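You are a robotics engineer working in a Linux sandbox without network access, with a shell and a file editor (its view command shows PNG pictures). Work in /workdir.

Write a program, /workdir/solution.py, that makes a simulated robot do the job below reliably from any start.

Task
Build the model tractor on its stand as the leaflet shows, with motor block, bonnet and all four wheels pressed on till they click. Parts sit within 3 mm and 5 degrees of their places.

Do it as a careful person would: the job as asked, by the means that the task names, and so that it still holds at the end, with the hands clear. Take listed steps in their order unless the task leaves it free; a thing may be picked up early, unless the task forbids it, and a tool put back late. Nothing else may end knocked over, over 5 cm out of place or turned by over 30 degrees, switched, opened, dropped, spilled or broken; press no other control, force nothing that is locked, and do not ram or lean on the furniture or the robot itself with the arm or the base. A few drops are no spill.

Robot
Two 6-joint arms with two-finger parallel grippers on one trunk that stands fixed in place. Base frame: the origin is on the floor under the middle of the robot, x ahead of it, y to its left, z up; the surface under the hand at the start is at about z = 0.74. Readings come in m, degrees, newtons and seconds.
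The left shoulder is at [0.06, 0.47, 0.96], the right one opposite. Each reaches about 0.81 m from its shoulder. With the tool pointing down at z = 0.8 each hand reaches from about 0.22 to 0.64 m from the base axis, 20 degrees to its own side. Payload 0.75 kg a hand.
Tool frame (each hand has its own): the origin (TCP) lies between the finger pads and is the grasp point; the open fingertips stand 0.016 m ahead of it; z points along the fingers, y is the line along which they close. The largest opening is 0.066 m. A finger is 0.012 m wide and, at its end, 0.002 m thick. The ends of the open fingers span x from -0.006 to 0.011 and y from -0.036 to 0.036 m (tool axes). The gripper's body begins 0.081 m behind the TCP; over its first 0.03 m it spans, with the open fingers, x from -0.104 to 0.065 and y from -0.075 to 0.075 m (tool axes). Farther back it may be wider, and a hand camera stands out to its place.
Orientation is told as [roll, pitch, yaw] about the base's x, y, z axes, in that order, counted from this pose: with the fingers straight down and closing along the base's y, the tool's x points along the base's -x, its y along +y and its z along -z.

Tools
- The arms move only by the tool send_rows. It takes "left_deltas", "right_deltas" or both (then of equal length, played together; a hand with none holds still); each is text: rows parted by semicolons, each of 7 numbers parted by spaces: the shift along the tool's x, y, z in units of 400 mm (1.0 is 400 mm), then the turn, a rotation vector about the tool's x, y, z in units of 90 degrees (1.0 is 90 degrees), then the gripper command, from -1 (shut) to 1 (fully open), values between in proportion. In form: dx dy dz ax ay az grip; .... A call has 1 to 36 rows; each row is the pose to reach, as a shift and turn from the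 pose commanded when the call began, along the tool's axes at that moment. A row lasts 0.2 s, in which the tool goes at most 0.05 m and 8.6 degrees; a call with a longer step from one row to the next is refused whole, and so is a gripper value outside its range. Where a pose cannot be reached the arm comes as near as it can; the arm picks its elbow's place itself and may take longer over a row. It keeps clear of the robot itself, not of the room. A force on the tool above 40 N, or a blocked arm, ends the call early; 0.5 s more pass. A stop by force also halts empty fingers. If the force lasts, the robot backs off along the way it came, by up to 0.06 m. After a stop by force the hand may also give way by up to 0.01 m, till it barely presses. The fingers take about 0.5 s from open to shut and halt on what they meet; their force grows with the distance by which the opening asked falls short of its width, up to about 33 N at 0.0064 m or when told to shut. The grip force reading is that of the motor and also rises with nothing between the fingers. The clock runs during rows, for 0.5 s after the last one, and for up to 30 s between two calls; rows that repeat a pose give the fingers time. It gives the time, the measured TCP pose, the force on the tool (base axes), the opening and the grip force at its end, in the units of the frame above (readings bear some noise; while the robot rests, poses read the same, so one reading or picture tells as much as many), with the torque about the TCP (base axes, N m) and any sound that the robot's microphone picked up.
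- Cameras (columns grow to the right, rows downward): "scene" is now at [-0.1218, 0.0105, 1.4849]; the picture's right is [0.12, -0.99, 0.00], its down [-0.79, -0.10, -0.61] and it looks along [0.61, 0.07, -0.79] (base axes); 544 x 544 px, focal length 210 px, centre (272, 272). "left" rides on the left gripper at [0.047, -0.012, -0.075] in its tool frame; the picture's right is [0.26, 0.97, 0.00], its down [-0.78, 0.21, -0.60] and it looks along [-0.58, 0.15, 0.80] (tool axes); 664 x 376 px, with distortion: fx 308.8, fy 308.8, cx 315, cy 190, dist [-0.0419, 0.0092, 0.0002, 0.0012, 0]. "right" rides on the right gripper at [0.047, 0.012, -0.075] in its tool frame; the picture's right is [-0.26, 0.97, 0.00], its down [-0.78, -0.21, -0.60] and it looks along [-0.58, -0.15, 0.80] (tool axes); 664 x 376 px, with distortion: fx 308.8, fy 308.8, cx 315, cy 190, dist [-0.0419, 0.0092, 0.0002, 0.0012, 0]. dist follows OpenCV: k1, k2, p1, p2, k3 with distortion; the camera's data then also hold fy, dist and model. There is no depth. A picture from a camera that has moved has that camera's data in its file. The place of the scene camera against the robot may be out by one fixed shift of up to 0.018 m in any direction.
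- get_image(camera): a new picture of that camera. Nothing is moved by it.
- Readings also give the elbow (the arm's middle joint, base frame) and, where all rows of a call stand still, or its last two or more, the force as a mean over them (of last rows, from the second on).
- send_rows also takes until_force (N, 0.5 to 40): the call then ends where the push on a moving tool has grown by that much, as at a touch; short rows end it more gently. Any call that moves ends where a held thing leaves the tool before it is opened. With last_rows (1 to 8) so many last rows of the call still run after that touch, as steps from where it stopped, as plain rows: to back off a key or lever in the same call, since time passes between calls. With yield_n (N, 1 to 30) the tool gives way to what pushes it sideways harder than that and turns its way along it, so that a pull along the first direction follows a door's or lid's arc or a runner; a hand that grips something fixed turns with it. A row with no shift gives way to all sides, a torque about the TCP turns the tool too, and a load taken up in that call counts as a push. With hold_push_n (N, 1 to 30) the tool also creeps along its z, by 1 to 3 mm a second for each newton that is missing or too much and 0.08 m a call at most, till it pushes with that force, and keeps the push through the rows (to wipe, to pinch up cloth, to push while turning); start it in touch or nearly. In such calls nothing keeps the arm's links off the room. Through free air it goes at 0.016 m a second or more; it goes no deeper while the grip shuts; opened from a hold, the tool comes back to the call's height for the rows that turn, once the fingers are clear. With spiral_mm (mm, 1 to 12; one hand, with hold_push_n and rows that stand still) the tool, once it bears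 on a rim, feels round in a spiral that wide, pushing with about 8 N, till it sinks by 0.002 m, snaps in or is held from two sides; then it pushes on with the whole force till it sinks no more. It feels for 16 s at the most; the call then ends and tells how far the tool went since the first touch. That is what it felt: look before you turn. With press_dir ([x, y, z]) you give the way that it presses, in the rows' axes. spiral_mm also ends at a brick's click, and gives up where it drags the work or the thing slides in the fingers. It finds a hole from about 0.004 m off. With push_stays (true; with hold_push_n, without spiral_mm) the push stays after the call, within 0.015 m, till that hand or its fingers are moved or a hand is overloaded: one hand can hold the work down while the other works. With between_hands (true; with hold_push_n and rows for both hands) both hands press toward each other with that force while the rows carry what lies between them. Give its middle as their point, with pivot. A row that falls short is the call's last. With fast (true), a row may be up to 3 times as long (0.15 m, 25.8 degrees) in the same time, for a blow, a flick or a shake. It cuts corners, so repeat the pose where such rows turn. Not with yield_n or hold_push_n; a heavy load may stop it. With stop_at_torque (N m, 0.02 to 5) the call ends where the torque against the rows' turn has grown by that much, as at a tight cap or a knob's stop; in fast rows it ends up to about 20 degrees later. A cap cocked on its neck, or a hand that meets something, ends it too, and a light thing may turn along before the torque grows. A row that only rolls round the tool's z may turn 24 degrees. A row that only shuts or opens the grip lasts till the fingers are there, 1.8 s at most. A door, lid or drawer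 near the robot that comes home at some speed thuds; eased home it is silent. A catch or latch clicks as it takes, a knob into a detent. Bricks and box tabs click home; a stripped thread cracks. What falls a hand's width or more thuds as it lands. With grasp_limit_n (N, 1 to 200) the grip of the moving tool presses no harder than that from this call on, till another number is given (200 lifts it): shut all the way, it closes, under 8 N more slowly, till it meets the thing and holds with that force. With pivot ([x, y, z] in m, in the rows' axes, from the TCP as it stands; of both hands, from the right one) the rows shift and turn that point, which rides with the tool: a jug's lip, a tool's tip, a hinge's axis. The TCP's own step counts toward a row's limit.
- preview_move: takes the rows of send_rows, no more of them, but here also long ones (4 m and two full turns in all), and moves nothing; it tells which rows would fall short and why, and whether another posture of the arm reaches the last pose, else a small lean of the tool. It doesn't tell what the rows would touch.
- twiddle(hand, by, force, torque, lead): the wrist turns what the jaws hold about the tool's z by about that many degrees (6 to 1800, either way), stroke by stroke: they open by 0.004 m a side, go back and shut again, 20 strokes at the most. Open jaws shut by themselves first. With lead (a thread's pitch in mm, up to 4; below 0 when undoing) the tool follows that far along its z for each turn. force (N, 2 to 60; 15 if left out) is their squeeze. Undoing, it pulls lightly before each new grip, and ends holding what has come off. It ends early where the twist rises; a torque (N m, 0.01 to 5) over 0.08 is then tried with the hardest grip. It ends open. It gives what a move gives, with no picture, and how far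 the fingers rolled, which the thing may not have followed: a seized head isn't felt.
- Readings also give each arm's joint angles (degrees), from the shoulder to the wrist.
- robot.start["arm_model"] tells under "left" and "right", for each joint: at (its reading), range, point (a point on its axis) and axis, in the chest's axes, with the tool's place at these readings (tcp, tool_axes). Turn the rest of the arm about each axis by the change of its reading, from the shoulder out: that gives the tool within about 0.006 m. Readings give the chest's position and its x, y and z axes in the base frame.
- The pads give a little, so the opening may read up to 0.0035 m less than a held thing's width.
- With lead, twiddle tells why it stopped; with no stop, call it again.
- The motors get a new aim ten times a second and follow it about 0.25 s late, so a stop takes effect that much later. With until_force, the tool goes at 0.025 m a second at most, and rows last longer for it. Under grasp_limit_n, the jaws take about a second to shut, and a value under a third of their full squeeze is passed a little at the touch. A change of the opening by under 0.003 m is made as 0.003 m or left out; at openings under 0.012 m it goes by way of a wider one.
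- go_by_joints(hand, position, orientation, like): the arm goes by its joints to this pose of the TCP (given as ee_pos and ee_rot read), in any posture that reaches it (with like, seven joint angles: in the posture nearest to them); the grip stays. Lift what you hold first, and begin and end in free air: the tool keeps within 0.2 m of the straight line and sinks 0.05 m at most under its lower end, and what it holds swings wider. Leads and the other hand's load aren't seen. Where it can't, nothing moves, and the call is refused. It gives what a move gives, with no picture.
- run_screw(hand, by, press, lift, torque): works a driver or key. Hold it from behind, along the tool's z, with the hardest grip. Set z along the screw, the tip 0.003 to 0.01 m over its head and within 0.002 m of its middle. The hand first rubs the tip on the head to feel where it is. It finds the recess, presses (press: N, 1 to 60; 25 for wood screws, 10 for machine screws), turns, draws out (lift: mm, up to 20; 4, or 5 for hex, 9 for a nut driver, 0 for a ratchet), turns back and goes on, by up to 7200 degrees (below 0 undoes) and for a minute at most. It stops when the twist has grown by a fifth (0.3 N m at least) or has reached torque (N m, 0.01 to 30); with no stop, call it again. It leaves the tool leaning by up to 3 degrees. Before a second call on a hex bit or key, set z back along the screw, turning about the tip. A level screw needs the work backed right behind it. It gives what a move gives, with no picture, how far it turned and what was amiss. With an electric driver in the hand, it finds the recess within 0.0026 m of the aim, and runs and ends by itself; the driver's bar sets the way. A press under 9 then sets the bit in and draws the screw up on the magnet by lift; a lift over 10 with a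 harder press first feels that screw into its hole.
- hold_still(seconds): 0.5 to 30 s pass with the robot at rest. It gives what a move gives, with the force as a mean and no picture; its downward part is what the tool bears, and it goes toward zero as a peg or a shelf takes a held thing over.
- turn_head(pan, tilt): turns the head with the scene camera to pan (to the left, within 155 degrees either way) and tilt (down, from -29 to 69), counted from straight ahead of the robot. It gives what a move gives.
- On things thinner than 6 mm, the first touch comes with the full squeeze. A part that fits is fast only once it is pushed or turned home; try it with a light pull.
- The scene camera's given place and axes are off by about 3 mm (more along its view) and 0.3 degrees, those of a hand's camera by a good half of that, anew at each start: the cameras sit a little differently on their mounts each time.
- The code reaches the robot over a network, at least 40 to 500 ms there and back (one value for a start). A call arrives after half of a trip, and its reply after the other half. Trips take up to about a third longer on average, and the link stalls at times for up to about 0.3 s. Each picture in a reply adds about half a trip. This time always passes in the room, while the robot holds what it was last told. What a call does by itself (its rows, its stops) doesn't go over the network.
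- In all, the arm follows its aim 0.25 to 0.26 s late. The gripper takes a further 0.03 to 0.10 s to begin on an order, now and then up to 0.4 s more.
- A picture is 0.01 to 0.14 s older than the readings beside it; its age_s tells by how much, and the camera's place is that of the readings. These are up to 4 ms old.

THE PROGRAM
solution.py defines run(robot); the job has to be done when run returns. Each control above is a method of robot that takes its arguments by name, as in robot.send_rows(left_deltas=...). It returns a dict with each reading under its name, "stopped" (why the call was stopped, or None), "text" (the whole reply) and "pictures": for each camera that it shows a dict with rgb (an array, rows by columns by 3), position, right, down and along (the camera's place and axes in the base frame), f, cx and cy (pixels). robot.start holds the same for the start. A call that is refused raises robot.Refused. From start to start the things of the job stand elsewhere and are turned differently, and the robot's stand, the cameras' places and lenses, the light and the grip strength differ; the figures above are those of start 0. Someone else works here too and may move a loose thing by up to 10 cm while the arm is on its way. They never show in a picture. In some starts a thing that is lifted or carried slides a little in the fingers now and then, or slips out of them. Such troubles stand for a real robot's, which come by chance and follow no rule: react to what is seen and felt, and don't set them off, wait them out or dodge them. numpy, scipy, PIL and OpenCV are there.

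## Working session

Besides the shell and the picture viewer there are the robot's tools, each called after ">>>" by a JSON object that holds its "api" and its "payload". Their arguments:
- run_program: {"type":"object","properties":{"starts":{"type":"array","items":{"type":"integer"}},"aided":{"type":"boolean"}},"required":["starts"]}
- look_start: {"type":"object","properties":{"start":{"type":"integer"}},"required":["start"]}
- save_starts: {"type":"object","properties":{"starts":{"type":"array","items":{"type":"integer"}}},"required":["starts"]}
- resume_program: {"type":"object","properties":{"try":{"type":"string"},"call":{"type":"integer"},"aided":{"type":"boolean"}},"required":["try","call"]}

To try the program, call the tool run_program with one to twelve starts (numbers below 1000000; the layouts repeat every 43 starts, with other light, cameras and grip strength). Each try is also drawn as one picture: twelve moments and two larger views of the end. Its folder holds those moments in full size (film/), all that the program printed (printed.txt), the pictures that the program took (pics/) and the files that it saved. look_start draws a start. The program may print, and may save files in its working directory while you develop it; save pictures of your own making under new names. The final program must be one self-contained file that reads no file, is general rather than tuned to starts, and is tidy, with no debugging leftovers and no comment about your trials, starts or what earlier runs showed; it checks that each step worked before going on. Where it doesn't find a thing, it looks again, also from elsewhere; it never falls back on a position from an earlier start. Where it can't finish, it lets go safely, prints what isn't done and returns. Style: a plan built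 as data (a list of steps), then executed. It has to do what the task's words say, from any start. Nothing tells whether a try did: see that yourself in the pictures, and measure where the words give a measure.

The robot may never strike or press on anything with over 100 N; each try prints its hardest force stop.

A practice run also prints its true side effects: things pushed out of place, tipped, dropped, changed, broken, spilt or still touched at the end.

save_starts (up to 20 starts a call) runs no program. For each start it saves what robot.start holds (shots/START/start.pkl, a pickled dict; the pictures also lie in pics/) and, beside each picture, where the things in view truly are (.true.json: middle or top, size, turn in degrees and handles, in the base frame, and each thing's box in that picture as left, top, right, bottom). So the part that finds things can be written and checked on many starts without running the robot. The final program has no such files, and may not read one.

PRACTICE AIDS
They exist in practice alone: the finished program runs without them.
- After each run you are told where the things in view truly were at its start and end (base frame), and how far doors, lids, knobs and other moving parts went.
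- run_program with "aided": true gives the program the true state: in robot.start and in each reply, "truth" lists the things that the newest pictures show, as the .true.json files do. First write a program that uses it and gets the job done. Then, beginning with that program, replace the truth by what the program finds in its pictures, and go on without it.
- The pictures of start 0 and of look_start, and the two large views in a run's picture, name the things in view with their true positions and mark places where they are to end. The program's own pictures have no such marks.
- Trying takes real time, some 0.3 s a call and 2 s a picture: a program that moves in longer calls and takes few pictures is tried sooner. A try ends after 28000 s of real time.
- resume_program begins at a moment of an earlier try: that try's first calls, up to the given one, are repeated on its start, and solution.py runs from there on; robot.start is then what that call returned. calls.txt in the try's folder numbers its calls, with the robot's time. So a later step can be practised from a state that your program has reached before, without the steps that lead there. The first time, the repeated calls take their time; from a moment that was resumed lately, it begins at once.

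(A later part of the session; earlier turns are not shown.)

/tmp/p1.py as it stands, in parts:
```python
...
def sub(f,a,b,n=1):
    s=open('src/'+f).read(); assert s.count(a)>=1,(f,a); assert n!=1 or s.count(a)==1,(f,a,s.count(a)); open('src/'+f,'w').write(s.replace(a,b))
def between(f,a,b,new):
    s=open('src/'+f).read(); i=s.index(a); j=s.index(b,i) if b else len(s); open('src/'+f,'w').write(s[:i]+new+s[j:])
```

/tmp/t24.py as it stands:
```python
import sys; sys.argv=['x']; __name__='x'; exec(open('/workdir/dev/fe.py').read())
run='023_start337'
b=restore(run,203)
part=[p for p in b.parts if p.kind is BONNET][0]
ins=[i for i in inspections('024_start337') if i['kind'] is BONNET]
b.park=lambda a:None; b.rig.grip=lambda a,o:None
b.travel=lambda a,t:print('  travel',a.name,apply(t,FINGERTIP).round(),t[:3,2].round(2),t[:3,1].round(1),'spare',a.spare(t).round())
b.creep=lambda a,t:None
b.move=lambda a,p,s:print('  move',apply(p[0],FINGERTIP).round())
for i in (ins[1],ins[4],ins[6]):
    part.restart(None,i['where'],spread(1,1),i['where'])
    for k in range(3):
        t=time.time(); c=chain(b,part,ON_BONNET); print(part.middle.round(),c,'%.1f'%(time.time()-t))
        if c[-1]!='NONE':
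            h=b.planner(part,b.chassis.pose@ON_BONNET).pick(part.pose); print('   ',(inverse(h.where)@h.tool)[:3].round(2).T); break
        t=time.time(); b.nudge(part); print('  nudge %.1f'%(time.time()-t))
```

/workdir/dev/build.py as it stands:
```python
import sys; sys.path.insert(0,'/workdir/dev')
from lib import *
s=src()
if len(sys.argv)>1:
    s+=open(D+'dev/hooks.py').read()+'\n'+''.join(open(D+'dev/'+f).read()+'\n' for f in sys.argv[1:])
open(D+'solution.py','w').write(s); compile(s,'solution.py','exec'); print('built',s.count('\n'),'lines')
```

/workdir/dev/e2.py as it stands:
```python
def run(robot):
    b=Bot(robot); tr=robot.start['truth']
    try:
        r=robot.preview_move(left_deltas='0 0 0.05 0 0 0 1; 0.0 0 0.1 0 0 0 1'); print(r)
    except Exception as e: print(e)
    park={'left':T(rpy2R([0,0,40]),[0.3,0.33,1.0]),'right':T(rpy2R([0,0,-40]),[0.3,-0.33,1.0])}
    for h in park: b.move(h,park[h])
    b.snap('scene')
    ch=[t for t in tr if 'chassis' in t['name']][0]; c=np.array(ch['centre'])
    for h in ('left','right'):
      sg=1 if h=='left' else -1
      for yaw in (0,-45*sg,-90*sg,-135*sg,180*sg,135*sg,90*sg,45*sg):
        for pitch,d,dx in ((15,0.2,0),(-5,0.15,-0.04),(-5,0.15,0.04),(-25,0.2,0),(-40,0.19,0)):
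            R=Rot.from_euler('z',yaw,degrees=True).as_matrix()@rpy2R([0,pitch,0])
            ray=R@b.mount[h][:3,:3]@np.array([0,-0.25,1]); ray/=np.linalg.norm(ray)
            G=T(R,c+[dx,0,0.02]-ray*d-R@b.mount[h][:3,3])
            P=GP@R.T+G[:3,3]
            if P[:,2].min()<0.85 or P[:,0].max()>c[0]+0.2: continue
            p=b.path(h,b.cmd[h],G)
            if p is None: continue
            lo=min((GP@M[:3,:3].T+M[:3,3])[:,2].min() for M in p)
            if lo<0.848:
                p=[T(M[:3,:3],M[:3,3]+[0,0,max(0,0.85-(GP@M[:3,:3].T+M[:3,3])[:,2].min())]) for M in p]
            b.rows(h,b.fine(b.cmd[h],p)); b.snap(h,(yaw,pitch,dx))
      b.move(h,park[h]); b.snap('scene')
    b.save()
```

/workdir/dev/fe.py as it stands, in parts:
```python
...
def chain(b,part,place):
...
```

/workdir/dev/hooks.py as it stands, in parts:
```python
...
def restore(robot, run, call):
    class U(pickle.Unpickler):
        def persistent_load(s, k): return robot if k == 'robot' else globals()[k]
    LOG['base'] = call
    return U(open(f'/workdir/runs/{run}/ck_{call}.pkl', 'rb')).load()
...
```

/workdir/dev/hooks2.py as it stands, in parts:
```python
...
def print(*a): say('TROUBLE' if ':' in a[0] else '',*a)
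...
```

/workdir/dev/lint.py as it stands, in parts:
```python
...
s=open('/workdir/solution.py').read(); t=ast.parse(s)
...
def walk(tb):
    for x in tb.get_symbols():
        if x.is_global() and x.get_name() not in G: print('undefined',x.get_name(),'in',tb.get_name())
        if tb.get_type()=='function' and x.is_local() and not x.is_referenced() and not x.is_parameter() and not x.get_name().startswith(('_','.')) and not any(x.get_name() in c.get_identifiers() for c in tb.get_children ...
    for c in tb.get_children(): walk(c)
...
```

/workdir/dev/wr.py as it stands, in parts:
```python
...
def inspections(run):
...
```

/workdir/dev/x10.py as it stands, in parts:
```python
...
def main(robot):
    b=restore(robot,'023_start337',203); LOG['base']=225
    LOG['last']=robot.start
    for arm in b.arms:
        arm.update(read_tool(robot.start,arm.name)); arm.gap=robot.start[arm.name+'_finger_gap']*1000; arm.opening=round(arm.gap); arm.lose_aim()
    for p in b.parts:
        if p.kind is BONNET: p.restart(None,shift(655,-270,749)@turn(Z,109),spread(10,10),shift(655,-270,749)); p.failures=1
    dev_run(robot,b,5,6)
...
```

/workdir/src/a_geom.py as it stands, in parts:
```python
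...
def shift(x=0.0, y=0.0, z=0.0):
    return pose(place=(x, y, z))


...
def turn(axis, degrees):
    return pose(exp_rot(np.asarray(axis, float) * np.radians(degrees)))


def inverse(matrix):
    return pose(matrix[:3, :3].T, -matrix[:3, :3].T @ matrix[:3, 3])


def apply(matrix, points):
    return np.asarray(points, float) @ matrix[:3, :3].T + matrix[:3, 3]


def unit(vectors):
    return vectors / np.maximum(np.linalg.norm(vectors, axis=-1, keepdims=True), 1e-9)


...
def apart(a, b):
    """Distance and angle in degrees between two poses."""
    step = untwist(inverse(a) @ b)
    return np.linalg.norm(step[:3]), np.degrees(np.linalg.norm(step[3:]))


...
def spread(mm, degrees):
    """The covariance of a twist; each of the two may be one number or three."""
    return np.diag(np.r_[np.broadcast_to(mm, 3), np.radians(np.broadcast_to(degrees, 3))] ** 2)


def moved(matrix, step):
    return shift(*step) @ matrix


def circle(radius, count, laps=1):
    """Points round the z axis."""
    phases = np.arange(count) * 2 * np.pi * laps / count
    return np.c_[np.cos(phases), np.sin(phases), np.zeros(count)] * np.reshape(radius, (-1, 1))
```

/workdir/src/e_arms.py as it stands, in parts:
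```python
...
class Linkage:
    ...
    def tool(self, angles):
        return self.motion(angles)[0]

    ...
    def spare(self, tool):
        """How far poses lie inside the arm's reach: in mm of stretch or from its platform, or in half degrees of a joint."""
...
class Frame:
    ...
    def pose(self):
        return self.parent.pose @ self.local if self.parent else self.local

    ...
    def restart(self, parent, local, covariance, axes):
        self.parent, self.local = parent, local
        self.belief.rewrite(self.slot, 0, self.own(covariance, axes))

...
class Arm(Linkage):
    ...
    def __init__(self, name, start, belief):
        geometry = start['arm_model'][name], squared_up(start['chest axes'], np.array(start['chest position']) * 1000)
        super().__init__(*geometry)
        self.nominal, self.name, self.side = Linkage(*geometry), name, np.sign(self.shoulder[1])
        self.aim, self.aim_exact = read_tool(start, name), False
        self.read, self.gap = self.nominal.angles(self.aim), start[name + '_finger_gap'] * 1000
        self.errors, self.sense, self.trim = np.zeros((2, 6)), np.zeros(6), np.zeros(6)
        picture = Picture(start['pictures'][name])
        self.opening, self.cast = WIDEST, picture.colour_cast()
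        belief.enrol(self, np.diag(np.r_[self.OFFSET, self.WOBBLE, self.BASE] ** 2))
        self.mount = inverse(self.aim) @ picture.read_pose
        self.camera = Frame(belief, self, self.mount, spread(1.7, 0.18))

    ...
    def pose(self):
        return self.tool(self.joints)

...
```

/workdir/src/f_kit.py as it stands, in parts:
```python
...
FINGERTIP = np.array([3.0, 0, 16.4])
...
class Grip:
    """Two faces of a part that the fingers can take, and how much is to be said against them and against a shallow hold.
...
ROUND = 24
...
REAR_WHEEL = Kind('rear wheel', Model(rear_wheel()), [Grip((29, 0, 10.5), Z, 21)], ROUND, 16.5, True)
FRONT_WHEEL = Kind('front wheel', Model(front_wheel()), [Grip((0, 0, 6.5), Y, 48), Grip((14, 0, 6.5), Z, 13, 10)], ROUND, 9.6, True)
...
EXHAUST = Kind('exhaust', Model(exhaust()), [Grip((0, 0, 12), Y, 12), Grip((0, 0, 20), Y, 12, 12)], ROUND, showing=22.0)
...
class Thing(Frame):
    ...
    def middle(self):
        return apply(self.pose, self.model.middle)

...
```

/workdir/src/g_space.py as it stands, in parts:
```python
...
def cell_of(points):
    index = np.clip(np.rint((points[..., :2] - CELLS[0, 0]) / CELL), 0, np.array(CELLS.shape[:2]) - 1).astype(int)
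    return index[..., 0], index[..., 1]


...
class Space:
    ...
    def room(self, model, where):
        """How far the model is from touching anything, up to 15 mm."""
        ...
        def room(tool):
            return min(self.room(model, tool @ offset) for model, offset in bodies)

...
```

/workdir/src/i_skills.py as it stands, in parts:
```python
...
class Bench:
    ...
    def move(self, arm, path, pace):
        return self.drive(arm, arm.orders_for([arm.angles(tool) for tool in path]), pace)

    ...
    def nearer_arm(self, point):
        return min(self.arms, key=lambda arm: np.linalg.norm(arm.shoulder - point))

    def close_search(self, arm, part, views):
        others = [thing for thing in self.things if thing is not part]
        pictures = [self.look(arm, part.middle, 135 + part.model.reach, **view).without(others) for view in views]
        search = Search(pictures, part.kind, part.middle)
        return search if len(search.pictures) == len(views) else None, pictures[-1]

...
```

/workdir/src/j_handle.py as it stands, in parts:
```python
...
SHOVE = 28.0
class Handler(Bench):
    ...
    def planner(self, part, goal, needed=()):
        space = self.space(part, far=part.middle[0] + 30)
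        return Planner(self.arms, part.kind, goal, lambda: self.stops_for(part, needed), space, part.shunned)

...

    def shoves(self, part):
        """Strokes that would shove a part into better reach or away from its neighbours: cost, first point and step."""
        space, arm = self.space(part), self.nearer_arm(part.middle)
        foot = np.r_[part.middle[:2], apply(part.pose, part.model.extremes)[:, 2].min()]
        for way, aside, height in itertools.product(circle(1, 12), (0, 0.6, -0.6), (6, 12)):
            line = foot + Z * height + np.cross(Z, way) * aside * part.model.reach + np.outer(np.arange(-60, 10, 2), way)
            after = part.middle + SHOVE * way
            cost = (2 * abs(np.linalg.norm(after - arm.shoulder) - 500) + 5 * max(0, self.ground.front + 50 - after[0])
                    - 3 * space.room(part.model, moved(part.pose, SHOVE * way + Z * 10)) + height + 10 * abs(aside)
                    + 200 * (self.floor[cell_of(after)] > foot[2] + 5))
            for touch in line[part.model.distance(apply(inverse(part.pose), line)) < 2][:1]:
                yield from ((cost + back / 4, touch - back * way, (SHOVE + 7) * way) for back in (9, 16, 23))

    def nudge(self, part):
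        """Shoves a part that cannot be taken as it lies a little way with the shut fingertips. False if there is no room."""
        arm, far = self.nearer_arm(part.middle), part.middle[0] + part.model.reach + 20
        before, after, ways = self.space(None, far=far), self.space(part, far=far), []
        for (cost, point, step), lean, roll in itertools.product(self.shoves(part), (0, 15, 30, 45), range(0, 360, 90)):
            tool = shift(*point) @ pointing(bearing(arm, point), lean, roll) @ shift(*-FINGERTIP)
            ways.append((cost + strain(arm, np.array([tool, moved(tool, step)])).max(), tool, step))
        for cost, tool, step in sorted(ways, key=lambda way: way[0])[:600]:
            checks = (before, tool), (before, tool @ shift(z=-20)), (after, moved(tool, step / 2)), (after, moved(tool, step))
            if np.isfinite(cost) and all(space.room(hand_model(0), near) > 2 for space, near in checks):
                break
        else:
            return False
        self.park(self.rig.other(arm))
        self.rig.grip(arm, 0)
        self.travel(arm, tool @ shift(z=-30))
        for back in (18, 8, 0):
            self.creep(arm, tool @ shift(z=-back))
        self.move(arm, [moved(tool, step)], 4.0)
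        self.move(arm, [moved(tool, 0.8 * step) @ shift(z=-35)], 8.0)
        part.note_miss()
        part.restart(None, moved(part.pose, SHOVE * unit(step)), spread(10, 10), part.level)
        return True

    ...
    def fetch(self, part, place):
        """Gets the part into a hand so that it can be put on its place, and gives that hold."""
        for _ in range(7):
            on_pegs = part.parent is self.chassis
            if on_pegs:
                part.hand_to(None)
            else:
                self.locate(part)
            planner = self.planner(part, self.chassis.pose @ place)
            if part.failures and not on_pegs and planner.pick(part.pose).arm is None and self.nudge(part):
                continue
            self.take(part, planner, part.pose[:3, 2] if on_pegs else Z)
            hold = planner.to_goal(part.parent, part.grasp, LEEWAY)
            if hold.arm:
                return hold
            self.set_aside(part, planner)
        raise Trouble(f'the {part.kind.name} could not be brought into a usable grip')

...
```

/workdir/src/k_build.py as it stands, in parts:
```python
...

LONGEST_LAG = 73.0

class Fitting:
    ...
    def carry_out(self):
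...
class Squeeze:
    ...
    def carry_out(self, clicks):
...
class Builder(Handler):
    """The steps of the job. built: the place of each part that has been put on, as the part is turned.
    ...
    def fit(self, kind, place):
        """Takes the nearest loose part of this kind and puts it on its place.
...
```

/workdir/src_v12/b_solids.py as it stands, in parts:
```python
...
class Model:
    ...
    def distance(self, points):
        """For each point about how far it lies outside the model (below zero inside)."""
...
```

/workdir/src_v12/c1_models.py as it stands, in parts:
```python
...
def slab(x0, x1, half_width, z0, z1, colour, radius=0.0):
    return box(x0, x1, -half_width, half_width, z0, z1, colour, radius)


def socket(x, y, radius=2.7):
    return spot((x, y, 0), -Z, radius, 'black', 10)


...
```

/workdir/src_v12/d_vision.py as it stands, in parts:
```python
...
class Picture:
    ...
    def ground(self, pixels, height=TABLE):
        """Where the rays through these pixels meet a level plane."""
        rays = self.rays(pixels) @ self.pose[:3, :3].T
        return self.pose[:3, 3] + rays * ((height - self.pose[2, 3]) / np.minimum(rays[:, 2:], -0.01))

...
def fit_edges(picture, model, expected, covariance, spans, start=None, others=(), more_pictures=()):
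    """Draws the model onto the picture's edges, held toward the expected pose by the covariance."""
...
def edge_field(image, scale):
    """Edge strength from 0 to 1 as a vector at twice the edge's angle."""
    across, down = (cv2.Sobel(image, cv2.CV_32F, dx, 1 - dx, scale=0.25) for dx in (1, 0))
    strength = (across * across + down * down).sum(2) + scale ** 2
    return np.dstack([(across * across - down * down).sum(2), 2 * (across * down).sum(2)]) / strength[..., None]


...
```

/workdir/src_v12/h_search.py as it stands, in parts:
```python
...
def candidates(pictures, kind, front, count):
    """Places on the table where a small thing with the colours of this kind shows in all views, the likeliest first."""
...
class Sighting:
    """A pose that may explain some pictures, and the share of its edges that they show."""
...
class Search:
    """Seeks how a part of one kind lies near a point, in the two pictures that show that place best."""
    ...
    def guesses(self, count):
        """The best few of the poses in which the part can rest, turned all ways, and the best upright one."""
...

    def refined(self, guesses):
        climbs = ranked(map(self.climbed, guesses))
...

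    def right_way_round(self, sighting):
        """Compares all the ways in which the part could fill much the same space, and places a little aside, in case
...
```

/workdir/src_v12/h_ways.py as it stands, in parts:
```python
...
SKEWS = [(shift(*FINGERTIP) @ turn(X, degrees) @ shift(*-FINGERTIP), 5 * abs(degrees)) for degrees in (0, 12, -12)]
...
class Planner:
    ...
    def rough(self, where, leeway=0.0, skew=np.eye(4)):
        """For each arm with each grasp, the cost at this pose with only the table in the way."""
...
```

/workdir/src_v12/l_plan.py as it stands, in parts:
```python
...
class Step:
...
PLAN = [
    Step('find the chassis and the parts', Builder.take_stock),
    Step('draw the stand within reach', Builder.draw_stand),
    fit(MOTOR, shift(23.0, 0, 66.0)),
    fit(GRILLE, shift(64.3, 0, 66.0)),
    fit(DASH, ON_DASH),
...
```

```bash
cd /workdir && export OMP_NUM_THREADS=1; cat > /tmp/t33.py <<'E'
import sys; sys.argv=['x']; __name__='x'; exec(open('/workdir/dev/fe.py').read())
class Fake:
    class Refused(Exception): pass
    def __init__(s,b,click_at):
        s.cmd={a.name:a.aim.copy() for a in b.arms}; s.meas={a.name:a.nominal.tool(a.read) for a in b.arms}; s.gap={a.name:a.gap for a in b.arms}; s.n=0; s.both=0; s.click_at=click_at
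    def rep(s,text='',stopped=None):
        r=dict(text=text,stopped=stopped)
        for n,T in s.meas.items():
            r[n+'_ee_pos']=list(T[:3,3]/1000); r[n+'_ee_rot']=list(Rotation.from_matrix(T[:3,:3]@np.diag([-1.,1,-1])).as_euler('xyz',degrees=True)); r[n+'_finger_gap']=s.gap[n]/1000
        return r
    def go_by_joints(s,hand,position,orientation): return s.rep()
    def send_rows(s,**kw):
        both='left_deltas' in kw and 'right_deltas' in kw; info=''; long=False
        for n in s.cmd:
            if n+'_deltas' in kw:
                rows=np.array([r.split() for r in kw[n+'_deltas'].split(';')],float); Ts=[s.cmd[n]]+[s.cmd[n]@pose(Rotation.from_rotvec(v[3:6]*np.pi/2).as_matrix(),v[:3]*400) for v in rows]
                st=np.max([apart(a,c) for a,c in zip(Ts,Ts[1:])],axis=0); assert st[0]<50 and st[1]<8.6,st
                s.cmd[n]=Ts[-1]; s.gap[n]=(rows[-1,6]+1)/2*66
                if not both: s.meas[n]=Ts[-1]
                else:
                    lags=[round(apart(s.meas[n],T)[0]) for T in Ts[1:]]; info+=f' {n} {lags}'; long|=sum(l>81 for l in lags)>3
        if both:
            s.both+=1; print(s.both,info)
            text='heard: snap'*(s.both in s.click_at)
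            if long:
                s.cmd=dict(s.meas); return s.rep(text+' the commanded pose is now the measured one','blocked')
            return s.rep(text)
        return s.rep()
for run,call,kind,cl in (('025_start1068',314,REAR_WHEEL,(5,8)),('025_start1058',516,FRONT_WHEEL,(4,12))):
    b=restore(run,call); b.caught,b.squeezes,b.graze=Counter(),Counter(),0.0
    for p in b.parts: p.doubtful=True
    b.rig.robot=Fake(b,cl); b.rig.picture=lambda a:None; b.watch_chassis=lambda *a:True; b.refind_chassis=lambda *a:None; b.sits=lambda *a:print('sits',a[0].kind.name) or True
    step=Step('press',Builder.press_wheels,(kind,)); t=time.time()
    print(b.carry_out(step),b.caught.values(),b.squeezes.values(),'%.1f'%(time.time()-t))
print(b.carry_out(PLAN[-1]))
E
python3 /tmp/t33.py; python3 dev/lint.py | head -40
```

```text
1  left [4, 8, 12, 12, 12, 12, 12, 12, 12] right [9, 19, 28, 28, 28, 28, 28, 28, 28]
2  left [14, 16, 19, 19, 19, 19, 19, 19, 19] right [32, 37, 42, 42, 42, 42, 42, 42, 42]
3  left [21, 23, 25, 25, 25, 25, 25, 25, 25] right [46, 51, 56, 56, 56, 56, 56, 56, 56]
4  left [27, 29, 31, 31, 31, 31, 31, 31, 31] right [60, 65, 70, 70, 70, 70, 70, 70, 70]
5  left [32, 32, 33, 35, 37, 37, 35, 33, 33] right [71, 72, 74, 79, 84, 84, 79, 74, 74]
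6  left [33, 33, 33, 38, 43, 43, 38, 33, 33] right [74, 74, 74, 86, 98, 98, 86, 74, 74]
7  left [11, 22, 33, 41, 50, 50, 41, 33, 33] right [24, 49, 74, 92, 111, 111, 92, 74, 74]
8  left [11, 22, 33, 44, 56, 56, 44, 33, 33] right [24, 49, 74, 99, 125, 125, 99, 74, 74]
9  left [2, 3, 5, 7, 8, 8] right [4, 7, 11, 15, 19, 19]
True dict_values([2]) dict_values([1]) 8.1
1  left [10, 20, 31, 31, 31, 31, 31, 31, 31] right [18, 20, 25, 25, 25, 25, 25, 25, 25]
2  left [36, 41, 46, 46, 46, 46, 46, 46, 46] right [28, 31, 34, 34, 34, 34, 34, 34, 34]
3  left [51, 56, 61, 61, 61, 61, 61, 61, 61] right [38, 41, 44, 44, 44, 44, 44, 44, 44]
4  left [65, 69, 73, 75, 77, 77, 75, 73, 73] right [47, 50, 53, 54, 55, 55, 54, 53, 53]
5  left [73, 73, 73, 83, 92, 92, 83, 73, 73] right [53, 53, 53, 59, 65, 65, 59, 53, 53]
6  left [24, 49, 73, 90, 107, 107, 90, 73, 73] right [22, 36, 53, 64, 76, 76, 64, 53, 53]
7  left [24, 49, 73, 98, 122, 122, 98, 73, 73] right [22, 36, 53, 70, 87, 87, 70, 53, 53]
8  left [24, 49, 73, 106, 138, 138, 106, 73, 73] right [22, 36, 53, 75, 97, 97, 75, 53, 53]
9  left [24, 49, 73, 113, 153, 153, 113, 73, 73] right [22, 36, 53, 80, 108, 108, 80, 53, 53]
10  left [4, 8, 12, 16, 20, 20] right [19, 20, 22, 24, 26, 26]
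press: not both wheels have clicked
sits front wheel
sits front wheel
11  left [10, 20, 31, 31, 31, 31, 31, 31, 31] right [18, 20, 25, 25, 25, 25, 25, 25, 25]
12  left [36, 41, 46, 46, 46, 46, 46, 46, 46] right [28, 31, 34, 34, 34, 34, 34, 34, 34]
13  left [33, 19, 6, 7, 20, 20] right [26, 20, 17, 20, 26, 26]
True dict_values([2]) dict_values([2]) 24.0
sits grille
sits dash
True
unused local around in lathe
unused local grow in lathe
unused local y in prism
unused local ways in hull
unused local outer in mudguard
unused local r in genexpr
unused local finger in fingers
unused local first in play
unused local body in flips
unused local tally in add
unused local x in groove_contrast
unused local degrees in climbed
unused local axis in climbed
unused local middle in climbed
unused local slack in polished
unused local distinct in guesses
unused local distinct in right_way_round
unused local tools in rough
unused local shallow in first_pick
unused local view in measure
unused local others in close_search
unused local arm in locate
unused local things in genexpr
unused local lying in stops_for
long lines [409, 1205, 1268, 1270, 1430, 1597, 1602, 1605, 1623, 1759, 2054, 2207, 2483]
```

```bash
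cd /workdir && export OMP_NUM_THREADS=1; python3 - <<'E'
import glob,re,numpy as np
res=[]
for r in sorted(glob.glob('runs/02[35]_*')):
    ser=[]
    def flush():
        if len(ser)>2:
            a=np.array(ser[:-1]); res.append((round(np.linalg.norm(a-a[0],axis=2).max(),1),round(np.linalg.norm(a,axis=2).max(),1),r[9:]))
    for l in open(r+'/dev.txt'):
        if 'bearings' in l: flush(); ser=[]
        if 'together' in l: ser.append([np.array(x.split(),float) for x in re.findall(r' \[([^\]]*)\]',l)])
    flush()
print(sorted(res)[::-1][:16])
E
awk 'length>130 {print FILENAME":"FNR": "length": "$0}' src/*.py; awk '{print length}' solution.py | sort -n | awk '{a[NR]=$1} END {print a[int(NR*.9)],a[int(NR*.97)]}'
```

```text
[(np.float64(25.0), np.float64(24.1), 'start1068'), (np.float64(24.8), np.float64(27.6), 'start1068'), (np.float64(22.9), np.float64(35.2), 'start1068'), (np.float64(19.6), np.float64(32.1), 'start1068'), (np.float64(19.5), np.float64(28.7), 'start1068'), (np.float64(19.5), np.float64(27.6), 'start1068'), (np.float64(19.1), np.float64(31.1), 'start1068'), (np.float64(4.8), np.float64(9.9), 'start1058'), (np.float64(3.6), np.float64(8.4), 'start1058'), (np.float64(3.6), np.float64(6.7), 'start1058'), (np.float64(3.0), np.float64(9.4), 'start305'), (np.float64(3.0), np.float64(4.3), 'start1052'), (np.float64(2.9), np.float64(6.2), 'start341'), (np.float64(2.9), np.float64(6.1), 'start1058'), (np.float64(2.9), np.float64(5.7), 'start317'), (np.float64(2.9), np.float64(5.7), 'start1060')]
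src/c1_models.py:101: 137:     return plates + [slab(-8.2, 8.2, 16, 0, 16.2, 'yellow'), slab(-8.9, 8.9, 17, 0, 1.6, 'yellow', 0.4), socket(0, 6.6), socket(0, -6.6)]
src/f_kit.py:88: 132:         return [middle for solid, middle in zip(self.model.solids, self.model.middles) if middle[2] < 0 and solid.colour == 'black']
src/f_kit.py:151: 133:                                           *(Grip((x, 0, 3), Y, 33, 20, False, 30, 80) for x in (-22, 14))], travel=10.0, clicks=True)
src/f_kit.py:153: 132: FRONT_WHEEL = Kind('front wheel', Model(front_wheel()), [Grip((0, 0, 6.5), Y, 48), Grip((14, 0, 6.5), Z, 13, 10)], ROUND, 9.6, True)
src/h_search.py:22: 139:     field = edge_field(np.log(picture.rgb + 40), 0.2) * cv2.erode(np.isinf(picture.blocked).astype(np.float32), np.ones((7, 7)))[..., None]
src/h_search.py:189: 132:         where = main.pose @ fit_edges(main, model, inverse(main.pose) @ where, loose, (8, 6, 5, 4, 3), more_pictures=rest).in_camera
src/h_search.py:194: 133:         sockets = sum(socket_evidence(picture, self.kind, picture.pose @ fit.in_camera) for picture, fit in zip(self.pictures, fits))
src/h_search.py:197: 131:         return Sighting(np.mean(scores) * (0.3 + support) * upright * (1 + 0.2 * sockets) / (1 + (sunk / 12) ** 2), where, support)
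src/h_search.py:215: 135:             rivals = [sighting.pose @ flip for flip in self.kind.flips] + [moved(sighting.pose, step + 2 * Z) for step in circle(5, 4)]
src/h_ways.py:130: 131:         bounds = np.concatenate([self.rough(where, LEEWAY, skew) + self.costs + (cost and cost + shallow) for skew, cost in SKEWS])
src/i_skills.py:275: 137:         search, picture = self.close_search(arm, part, views or [{'azimuth': 40 * side, 'lean': 18}, {'azimuth': -25 * side, 'lean': 3}])
src/j_handle.py:99: 132:                 yield from ((cradle @ way_round, 25) for way_round in (np.eye(4), shift(z=2 * part.model.middle[2]) @ turn(X, 180)))
src/k_build.py:176: 132:         self.bench.move(self.arm, [moved(self.arm.pose, self.way * max(0, self.tip + self.part.kind.hover - 5 - self.height))], 5.0)
105 119
```

```bash
cd /workdir && grep -n "#" solution.py | grep -v "^[0-9]*:# ---" | head -20; grep -n -i "trial\|start [0-9]\|run [0-9]\|debug\|todo\|earlier\|was seen\|print(" solution.py
```

```text
285:# Log brightness, log red over green and log green over blue against the table's white: mean and spread of each.
312:# The tractor's axes: x to its front, y to its left, z up from the table under the middle of the stand.
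313:# Each part has its origin on its socket face and goes on along its own -z.
939:    # By how much each joint trails its command: alone, and for each mm of the lever by which the hand weighs on it.
1245:        """Leaves out each pose that is turned like an earlier one."""
2361:        """Measures the part and the chassis from the hand that holds it. True if the chassis was seen."""
2816:                print(f'{step.name}: {trouble}')
2875:    print('Not done: ' + ', '.join(step.name for step in undone) if undone else 'The tractor is built.')
```

```bash
cd /workdir && export OMP_NUM_THREADS=1; cat > /tmp/e3.py <<'E'
exec(open('/tmp/p1.py').read())
sub('k_build.py','LONGEST_LAG = 73.0','LONGEST_LAG = 72.0')
sub('c1_models.py',"slab(-8.9, 8.9, 17, 0, 1.6, 'yellow', 0.4), socket(0, 6.6), socket(0, -6.6)]","slab(-8.9, 8.9, 17, 0, 1.6, 'yellow', 0.4),\n                     socket(0, 6.6), socket(0, -6.6)]")
sub('f_kit.py',"zip(self.model.solids, self.model.middles) if middle[2] < 0 and solid.colour == 'black']","zip(self.model.solids, self.model.middles)\n                if middle[2] < 0 and solid.colour == 'black']")
sub('f_kit.py',"for x in (-22, 14))], travel=10.0, clicks=True)","for x in (-22, 14))],\n              travel=10.0, clicks=True)")
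sub('f_kit.py',"Grip((14, 0, 6.5), Z, 13, 10)], ROUND, 9.6, True)","Grip((14, 0, 6.5), Z, 13, 10)],\n                   ROUND, 9.6, True)")
sub('h_search.py',"    field = edge_field(np.log(picture.rgb + 40), 0.2) * cv2.erode(np.isinf(picture.blocked).astype(np.float32), np.ones((7, 7)))[..., None]\n",
"    unblocked = cv2.erode(np.isinf(picture.blocked).astype(np.float32), np.ones((7, 7)))\n    field = edge_field(np.log(picture.rgb + 40), 0.2) * unblocked[..., None]\n")
sub('h_search.py',"        where = main.pose @ fit_edges(main, model, inverse(main.pose) @ where, loose, (8, 6, 5, 4, 3), more_pictures=rest).in_camera\n",
"        joint = fit_edges(main, model, inverse(main.pose) @ where, loose, (8, 6, 5, 4, 3), more_pictures=rest)\n        where = main.pose @ joint.in_camera\n")
sub('h_search.py',"picture.pose @ fit.in_camera) for picture, fit in zip(self.pictures, fits))\n        upright","picture.pose @ fit.in_camera)\n                      for picture, fit in zip(self.pictures, fits))\n        upright")
sub('h_search.py',"        return Sighting(np.mean(scores) * (0.3 + support) * upright * (1 + 0.2 * sockets) / (1 + (sunk / 12) ** 2), where, support)",
"        score = np.mean(scores) * (0.3 + support) * upright * (1 + 0.2 * sockets) / (1 + (sunk / 12) ** 2)\n        return Sighting(score, where, support)")
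sub('h_search.py',"self.kind.flips] + [moved(sighting.pose, step + 2 * Z) for step in circle(5, 4)]","self.kind.flips]\n            rivals += [moved(sighting.pose, step + 2 * Z) for step in circle(5, 4)]")
sub('h_ways.py',"(cost and cost + shallow) for skew, cost in SKEWS])","(cost and cost + shallow)\n                                 for skew, cost in SKEWS])")
sub('i_skills.py',"""        search, picture = self.close_search(arm, part, views or [{'azimuth': 40 * side, 'lean': 18}, {'azimuth': -25 * side, 'lean': 3}])
""","""        views = views or [{'azimuth': 40 * side, 'lean': 18}, {'azimuth': -25 * side, 'lean': 3}]
        search, picture = self.close_search(arm, part, views)
""")
sub('j_handle.py',"                yield from ((cradle @ way_round, 25) for way_round in (np.eye(4), shift(z=2 * part.model.middle[2]) @ turn(X, 180)))\n",
"                yield cradle, 25\n                yield cradle @ shift(z=2 * part.model.middle[2]) @ turn(X, 180), 25\n")
sub('k_build.py',"        self.bench.move(self.arm, [moved(self.arm.pose, self.way * max(0, self.tip + self.part.kind.hover - 5 - self.height))], 5.0)\n",
"        rise = max(0, self.tip + self.part.kind.hover - 5 - self.height)\n        self.bench.move(self.arm, [moved(self.arm.pose, self.way * rise)], 5.0)\n")
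E
python3 /tmp/e3.py && python3 dev/build.py && python3 dev/lint.py | tail -2; python3 /tmp/t33.py | tail -4; cat > /tmp/t34.py <<'E'
import sys; sys.argv=['x']; __name__='x'; exec(open('/workdir/dev/fe.py').read())
run='025_start1041'
# exercise the edited vision and nudge code offline
b=restore(run,734); b.graze=0.0
for p in b.parts: p.doubtful=False
part=[p for p in b.parts if p.kind is EXHAUST][0]
i=[i for i in inspections(run) if i['kind'] is EXHAUST][0]
P=[mk(p) for p in i['ps']]; s=Search(P,EXHAUST,apply(i['where'],EXHAUST.model.middle))
t=time.time(); w=s.right_way_round(s.refined(s.guesses(5))); print([(round(x.score),round(x.support,2)) for x in w],time.time()-t)
print(candidates(P,EXHAUST,b.ground.front,3))
b.park=lambda a:None; b.rig.grip=lambda a,o:None
b.travel=lambda a,t:print('  travel',a.name,apply(t,FINGERTIP).round(),t[:3,2].round(2),t[:3,1].round(1),'spare',a.spare(t).round())
b.creep=lambda a,t:None
b.move=lambda a,p,s:print('  move',apply(p[0],FINGERTIP).round())
part.restart(None,i['where'],spread(1,1),i['where'])
for k in range(5):
    c=chain(b,part,PLAN[19].details[1]); print(part.middle.round(),c)
    if c[-1]!='NONE': break
    print(b.nudge(part))
E
python3 /tmp/t34.py
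```

```text
built 2888 lines
unused local lying in stops_for
long lines []
True dict_values([2]) dict_values([2]) 18.1
sits grille
sits dash
True
[(1578, np.float64(0.56)), (473, np.float64(0.3))] 4.766769647598267
[array([ 643., -219.,  757.]), array([703., -48., 757.]), array([ 733., -186.,  757.])]
[ 663. -221.  747.] ['NONE']
  travel right [ 649. -185.  772.] [ 0.5  0.2 -0.9] [0.8 0.4 0.5] spare 28.0
  move [ 663. -214.  746.]
  move [ 647. -214.  777.]
True
[ 663. -249.  747.] ['NONE']
  travel right [ 649. -213.  772.] [ 0.5  0.2 -0.9] [-0.4  0.9  0. ] spare 32.0
  move [ 663. -242.  746.]
  move [ 646. -242.  777.]
True
[ 663. -277.  747.] ['NONE']
  travel right [ 648. -247.  772.] [ 0.5  0.2 -0.9] [-0.4  0.9  0. ] spare 36.0
  move [ 663. -277.  746.]
  move [ 646. -276.  777.]
True
[ 663. -305.  747.] ['NONE']
  travel right [ 648. -274.  772.] [ 0.5  0.2 -0.9] [-0.3  0.9  0. ] spare 33.0
  move [ 663. -305.  746.]
  move [ 646. -303.  777.]
True
[ 663. -333.  747.] ['NONE']
  travel right [ 655. -300.  775.] [ 0.2  0.1 -1. ] [-0.9 -0.3 -0.3] spare 25.0
  move [ 663. -333.  746.]
  move [ 654. -328.  780.]
True
```

```bash
cd /workdir && export OMP_NUM_THREADS=1; cat > /tmp/e4.py <<'E'
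exec(open('/tmp/p1.py').read())
between('j_handle.py','    def shoves(self, part):','        """Shoves a part that','''    def shoves(self, part, planner):
        """Strokes that would shove a part into better reach or away from its neighbours: cost, first point and step.
        A stroke that meets it off its middle turns it as well."""
        space, arm = self.space(part), self.nearer_arm(part.middle)
        foot = np.r_[part.middle[:2], apply(part.pose, part.model.extremes)[:, 2].min()]
        for way, aside in itertools.product(circle(1, 12), (0, 0.6, -0.6)):
            end = part.middle + SHOVE * way
            after = shift(*end) @ turn(Z, -70 * aside) @ inverse(part.level) @ part.pose
            cost = (2 * abs(np.linalg.norm(end - arm.shoulder) - 500) + 5 * max(0, self.ground.front + 50 - end[0])
                    - 3 * space.room(part.model, moved(after, Z * 10)) + 10 * abs(aside)
                    + 200 * (self.floor[cell_of(end)] > foot[2] + 5) + 70 * np.isinf(planner.rough(after).min()))
            for height in (6, 12):
                line = foot + Z * height + np.cross(Z, way) * aside * part.model.reach + np.outer(np.arange(-60, 10, 2), way)
                for touch in line[part.model.distance(apply(inverse(part.pose), line)) < 2][:1]:
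                    yield from ((cost + height + back / 4, touch - back * way, (SHOVE + 7) * way, after) for back in (9, 16, 23))

    def nudge(self, part, planner):
''')
sub('j_handle.py','cost, first point and step.\n        A stroke that meets it off its middle turns it as well."""','cost, first point, step\n        and the pose that the part would get. A stroke that meets it off its middle turns it as well."""')
sub('j_handle.py','for (cost, point, step), lean, roll in itertools.product(self.shoves(part), (0, 15, 30, 45), range(0, 360, 90)):','for (cost, point, step, end), lean, roll in itertools.product(self.shoves(part, planner), (0, 15, 30, 45), range(0, 360, 90)):')
sub('j_handle.py','.max(), tool, step))','.max(), tool, step, end))')
sub('j_handle.py','for cost, tool, step in sorted','for cost, tool, step, end in sorted')
sub('j_handle.py','part.restart(None, moved(part.pose, SHOVE * unit(step)), spread(10, 10), part.level)','part.restart(None, end, spread(10, 10), part.level)')
sub('j_handle.py','and self.nudge(part):','and self.nudge(part, planner):')
sub('j_handle.py','''        for (cost, point, step, end), lean, roll in itertools.product(self.shoves(part, planner), (0, 15, 30, 45), range(0, 360, 90)):
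''','''        options = itertools.product(self.shoves(part, planner), (0, 15, 30, 45), range(0, 360, 90))
        for (cost, point, step, end), lean, roll in options:
''')
E
python3 /tmp/e4.py && python3 dev/build.py && python3 dev/lint.py | tail -1; sed -i 's/print(b.nudge(part))/t=time.time(); print(b.nudge(part,b.planner(part,b.chassis.pose@PLAN[19].details[1])),time.time()-t, part.pose[:3,2].round(1))/; /^t=time.time(); w=/d' /tmp/t34.py; python3 /tmp/t34.py & sed -i 's/b.nudge(part)/b.nudge(part,b.planner(part,b.chassis.pose@ON_BONNET))/; s/^part=\[/b.graze=0\nfor p in b.parts: p.doubtful=False\npart=[/' /tmp/t24.py; python3 /tmp/t24.py > /tmp/o24.txt 2>&1; wait; cat /tmp/o24.txt
```

```text
built 2892 lines
long lines []
[array([ 643., -219.,  757.]), array([703., -48., 757.]), array([ 733., -186.,  757.])]
[ 663. -221.  747.] ['NONE']
  travel right [ 649. -185.  772.] [ 0.5  0.2 -0.9] [0.8 0.4 0.5] spare 28.0
  move [ 663. -214.  746.]
  move [ 647. -214.  777.]
True 9.292287588119507 [ 0.3 -1.   0. ]
[ 663. -249.  747.] ['NONE']
  travel right [ 649. -213.  772.] [ 0.5  0.2 -0.9] [-0.4  0.9  0. ] spare 32.0
  move [ 663. -242.  746.]
  move [ 646. -242.  777.]
True 7.683891534805298 [ 0.3 -1.   0. ]
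[ 663. -277.  747.] ['NONE']
  travel right [ 648. -247.  772.] [ 0.5  0.2 -0.9] [-0.4  0.9  0. ] spare 36.0
  move [ 663. -277.  746.]
  move [ 646. -276.  777.]
True 6.558007717132568 [ 0.3 -1.   0. ]
[ 663. -305.  747.] ['NONE']
  travel right [ 648. -274.  772.] [ 0.5  0.2 -0.9] [-0.3  0.9  0. ] spare 33.0
  move [ 663. -305.  746.]
  move [ 646. -303.  777.]
True 6.721050262451172 [ 0.3 -1.   0. ]
[ 663. -333.  747.] ['NONE']
  travel right [ 655. -300.  775.] [ 0.2  0.1 -1. ] [-0.9 -0.3 -0.3] spare 25.0
  move [ 663. -333.  746.]
  move [ 654. -328.  780.]
True 5.426607131958008 [ 0.3 -1.   0. ]
[ 647. -276.  760.] ['NONE'] 10.5
  travel right [ 661. -266.  790.] [ 0.2  0.1 -1. ] [-0.3  0.9  0. ] spare 15.0
  move [ 638. -281.  761.]
  move [ 635. -280.  795.]
  nudge 7.4
[ 622. -290.  760.] ['30r5'] 0.6
    [[ 1.  -0.  -0.3]
 [ 0.  -1.   0. ]
 [-0.3  0.  -1. ]
 [-3.6  0.  19.6]]
[ 648. -288.  760.] ['NONE'] 5.2
  travel right [ 666. -290.  790.] [ 0.2  0.1 -1. ] [-0.3  1.   0. ] spare 18.0
  move [ 638. -288.  761.]
  move [ 636. -291.  795.]
  nudge 5.9
[ 620. -288.  760.] ['34r5'] 0.7
    [[-1.   0.  -0. ]
 [-0.   1.  -0. ]
 [-0.   0.  -1. ]
 [-2.  -0.  19.4]]
[ 652. -293.  759.] ['NONE'] 5.1
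  travel right [ 677. -305.  780.] [ 0.5  0.1 -0.9] [-0.3  1.   0. ] spare 35.0
  move [ 661. -319.  754.]
  move [ 650. -320.  784.]
  nudge 5.6
[ 628. -307.  759.] ['41r5'] 0.7
    [[-1.   0.   0. ]
 [-0.   1.  -0. ]
 [ 0.   0.  -1. ]
 [-2.   0.  19.4]]
```

```bash
cd /workdir && rm -rf src_v12 && cp -r src src_v12 && cp solution.py solution_v12.py && python3 -m pyflakes solution.py 2>&1 | head; python3 -c "
import ast,sys
src=open('solution.py').read(); ns={}; exec(compile(src,'s','exec'),ns); print(len(ns['PLAN']),'steps')
import builtins
names={n.id for n in ast.walk(ast.parse(src)) if isinstance(n,ast.Name) and isinstance(n.ctx,ast.Load)}
bound={n.id for n in ast.walk(ast.parse(src)) if isinstance(n,ast.Name) and isinstance(n.ctx,ast.Store)}|{a.arg for n in ast.walk(ast.parse(src)) if isinstance(n,ast.arguments) for a in n.args+n.kwonlyargs+[x for x in (n.vararg,n.kwarg) if x]}|{n.name for n in ast.walk(ast.parse(src)) if isinstance(n,(ast.FunctionDef,ast.ExceptHandler))}
print('unbound',names-bound-set(ns)-set(dir(builtins)))
"
```

```text
python3.13: No module named pyflakes
21 steps
unbound set()
```

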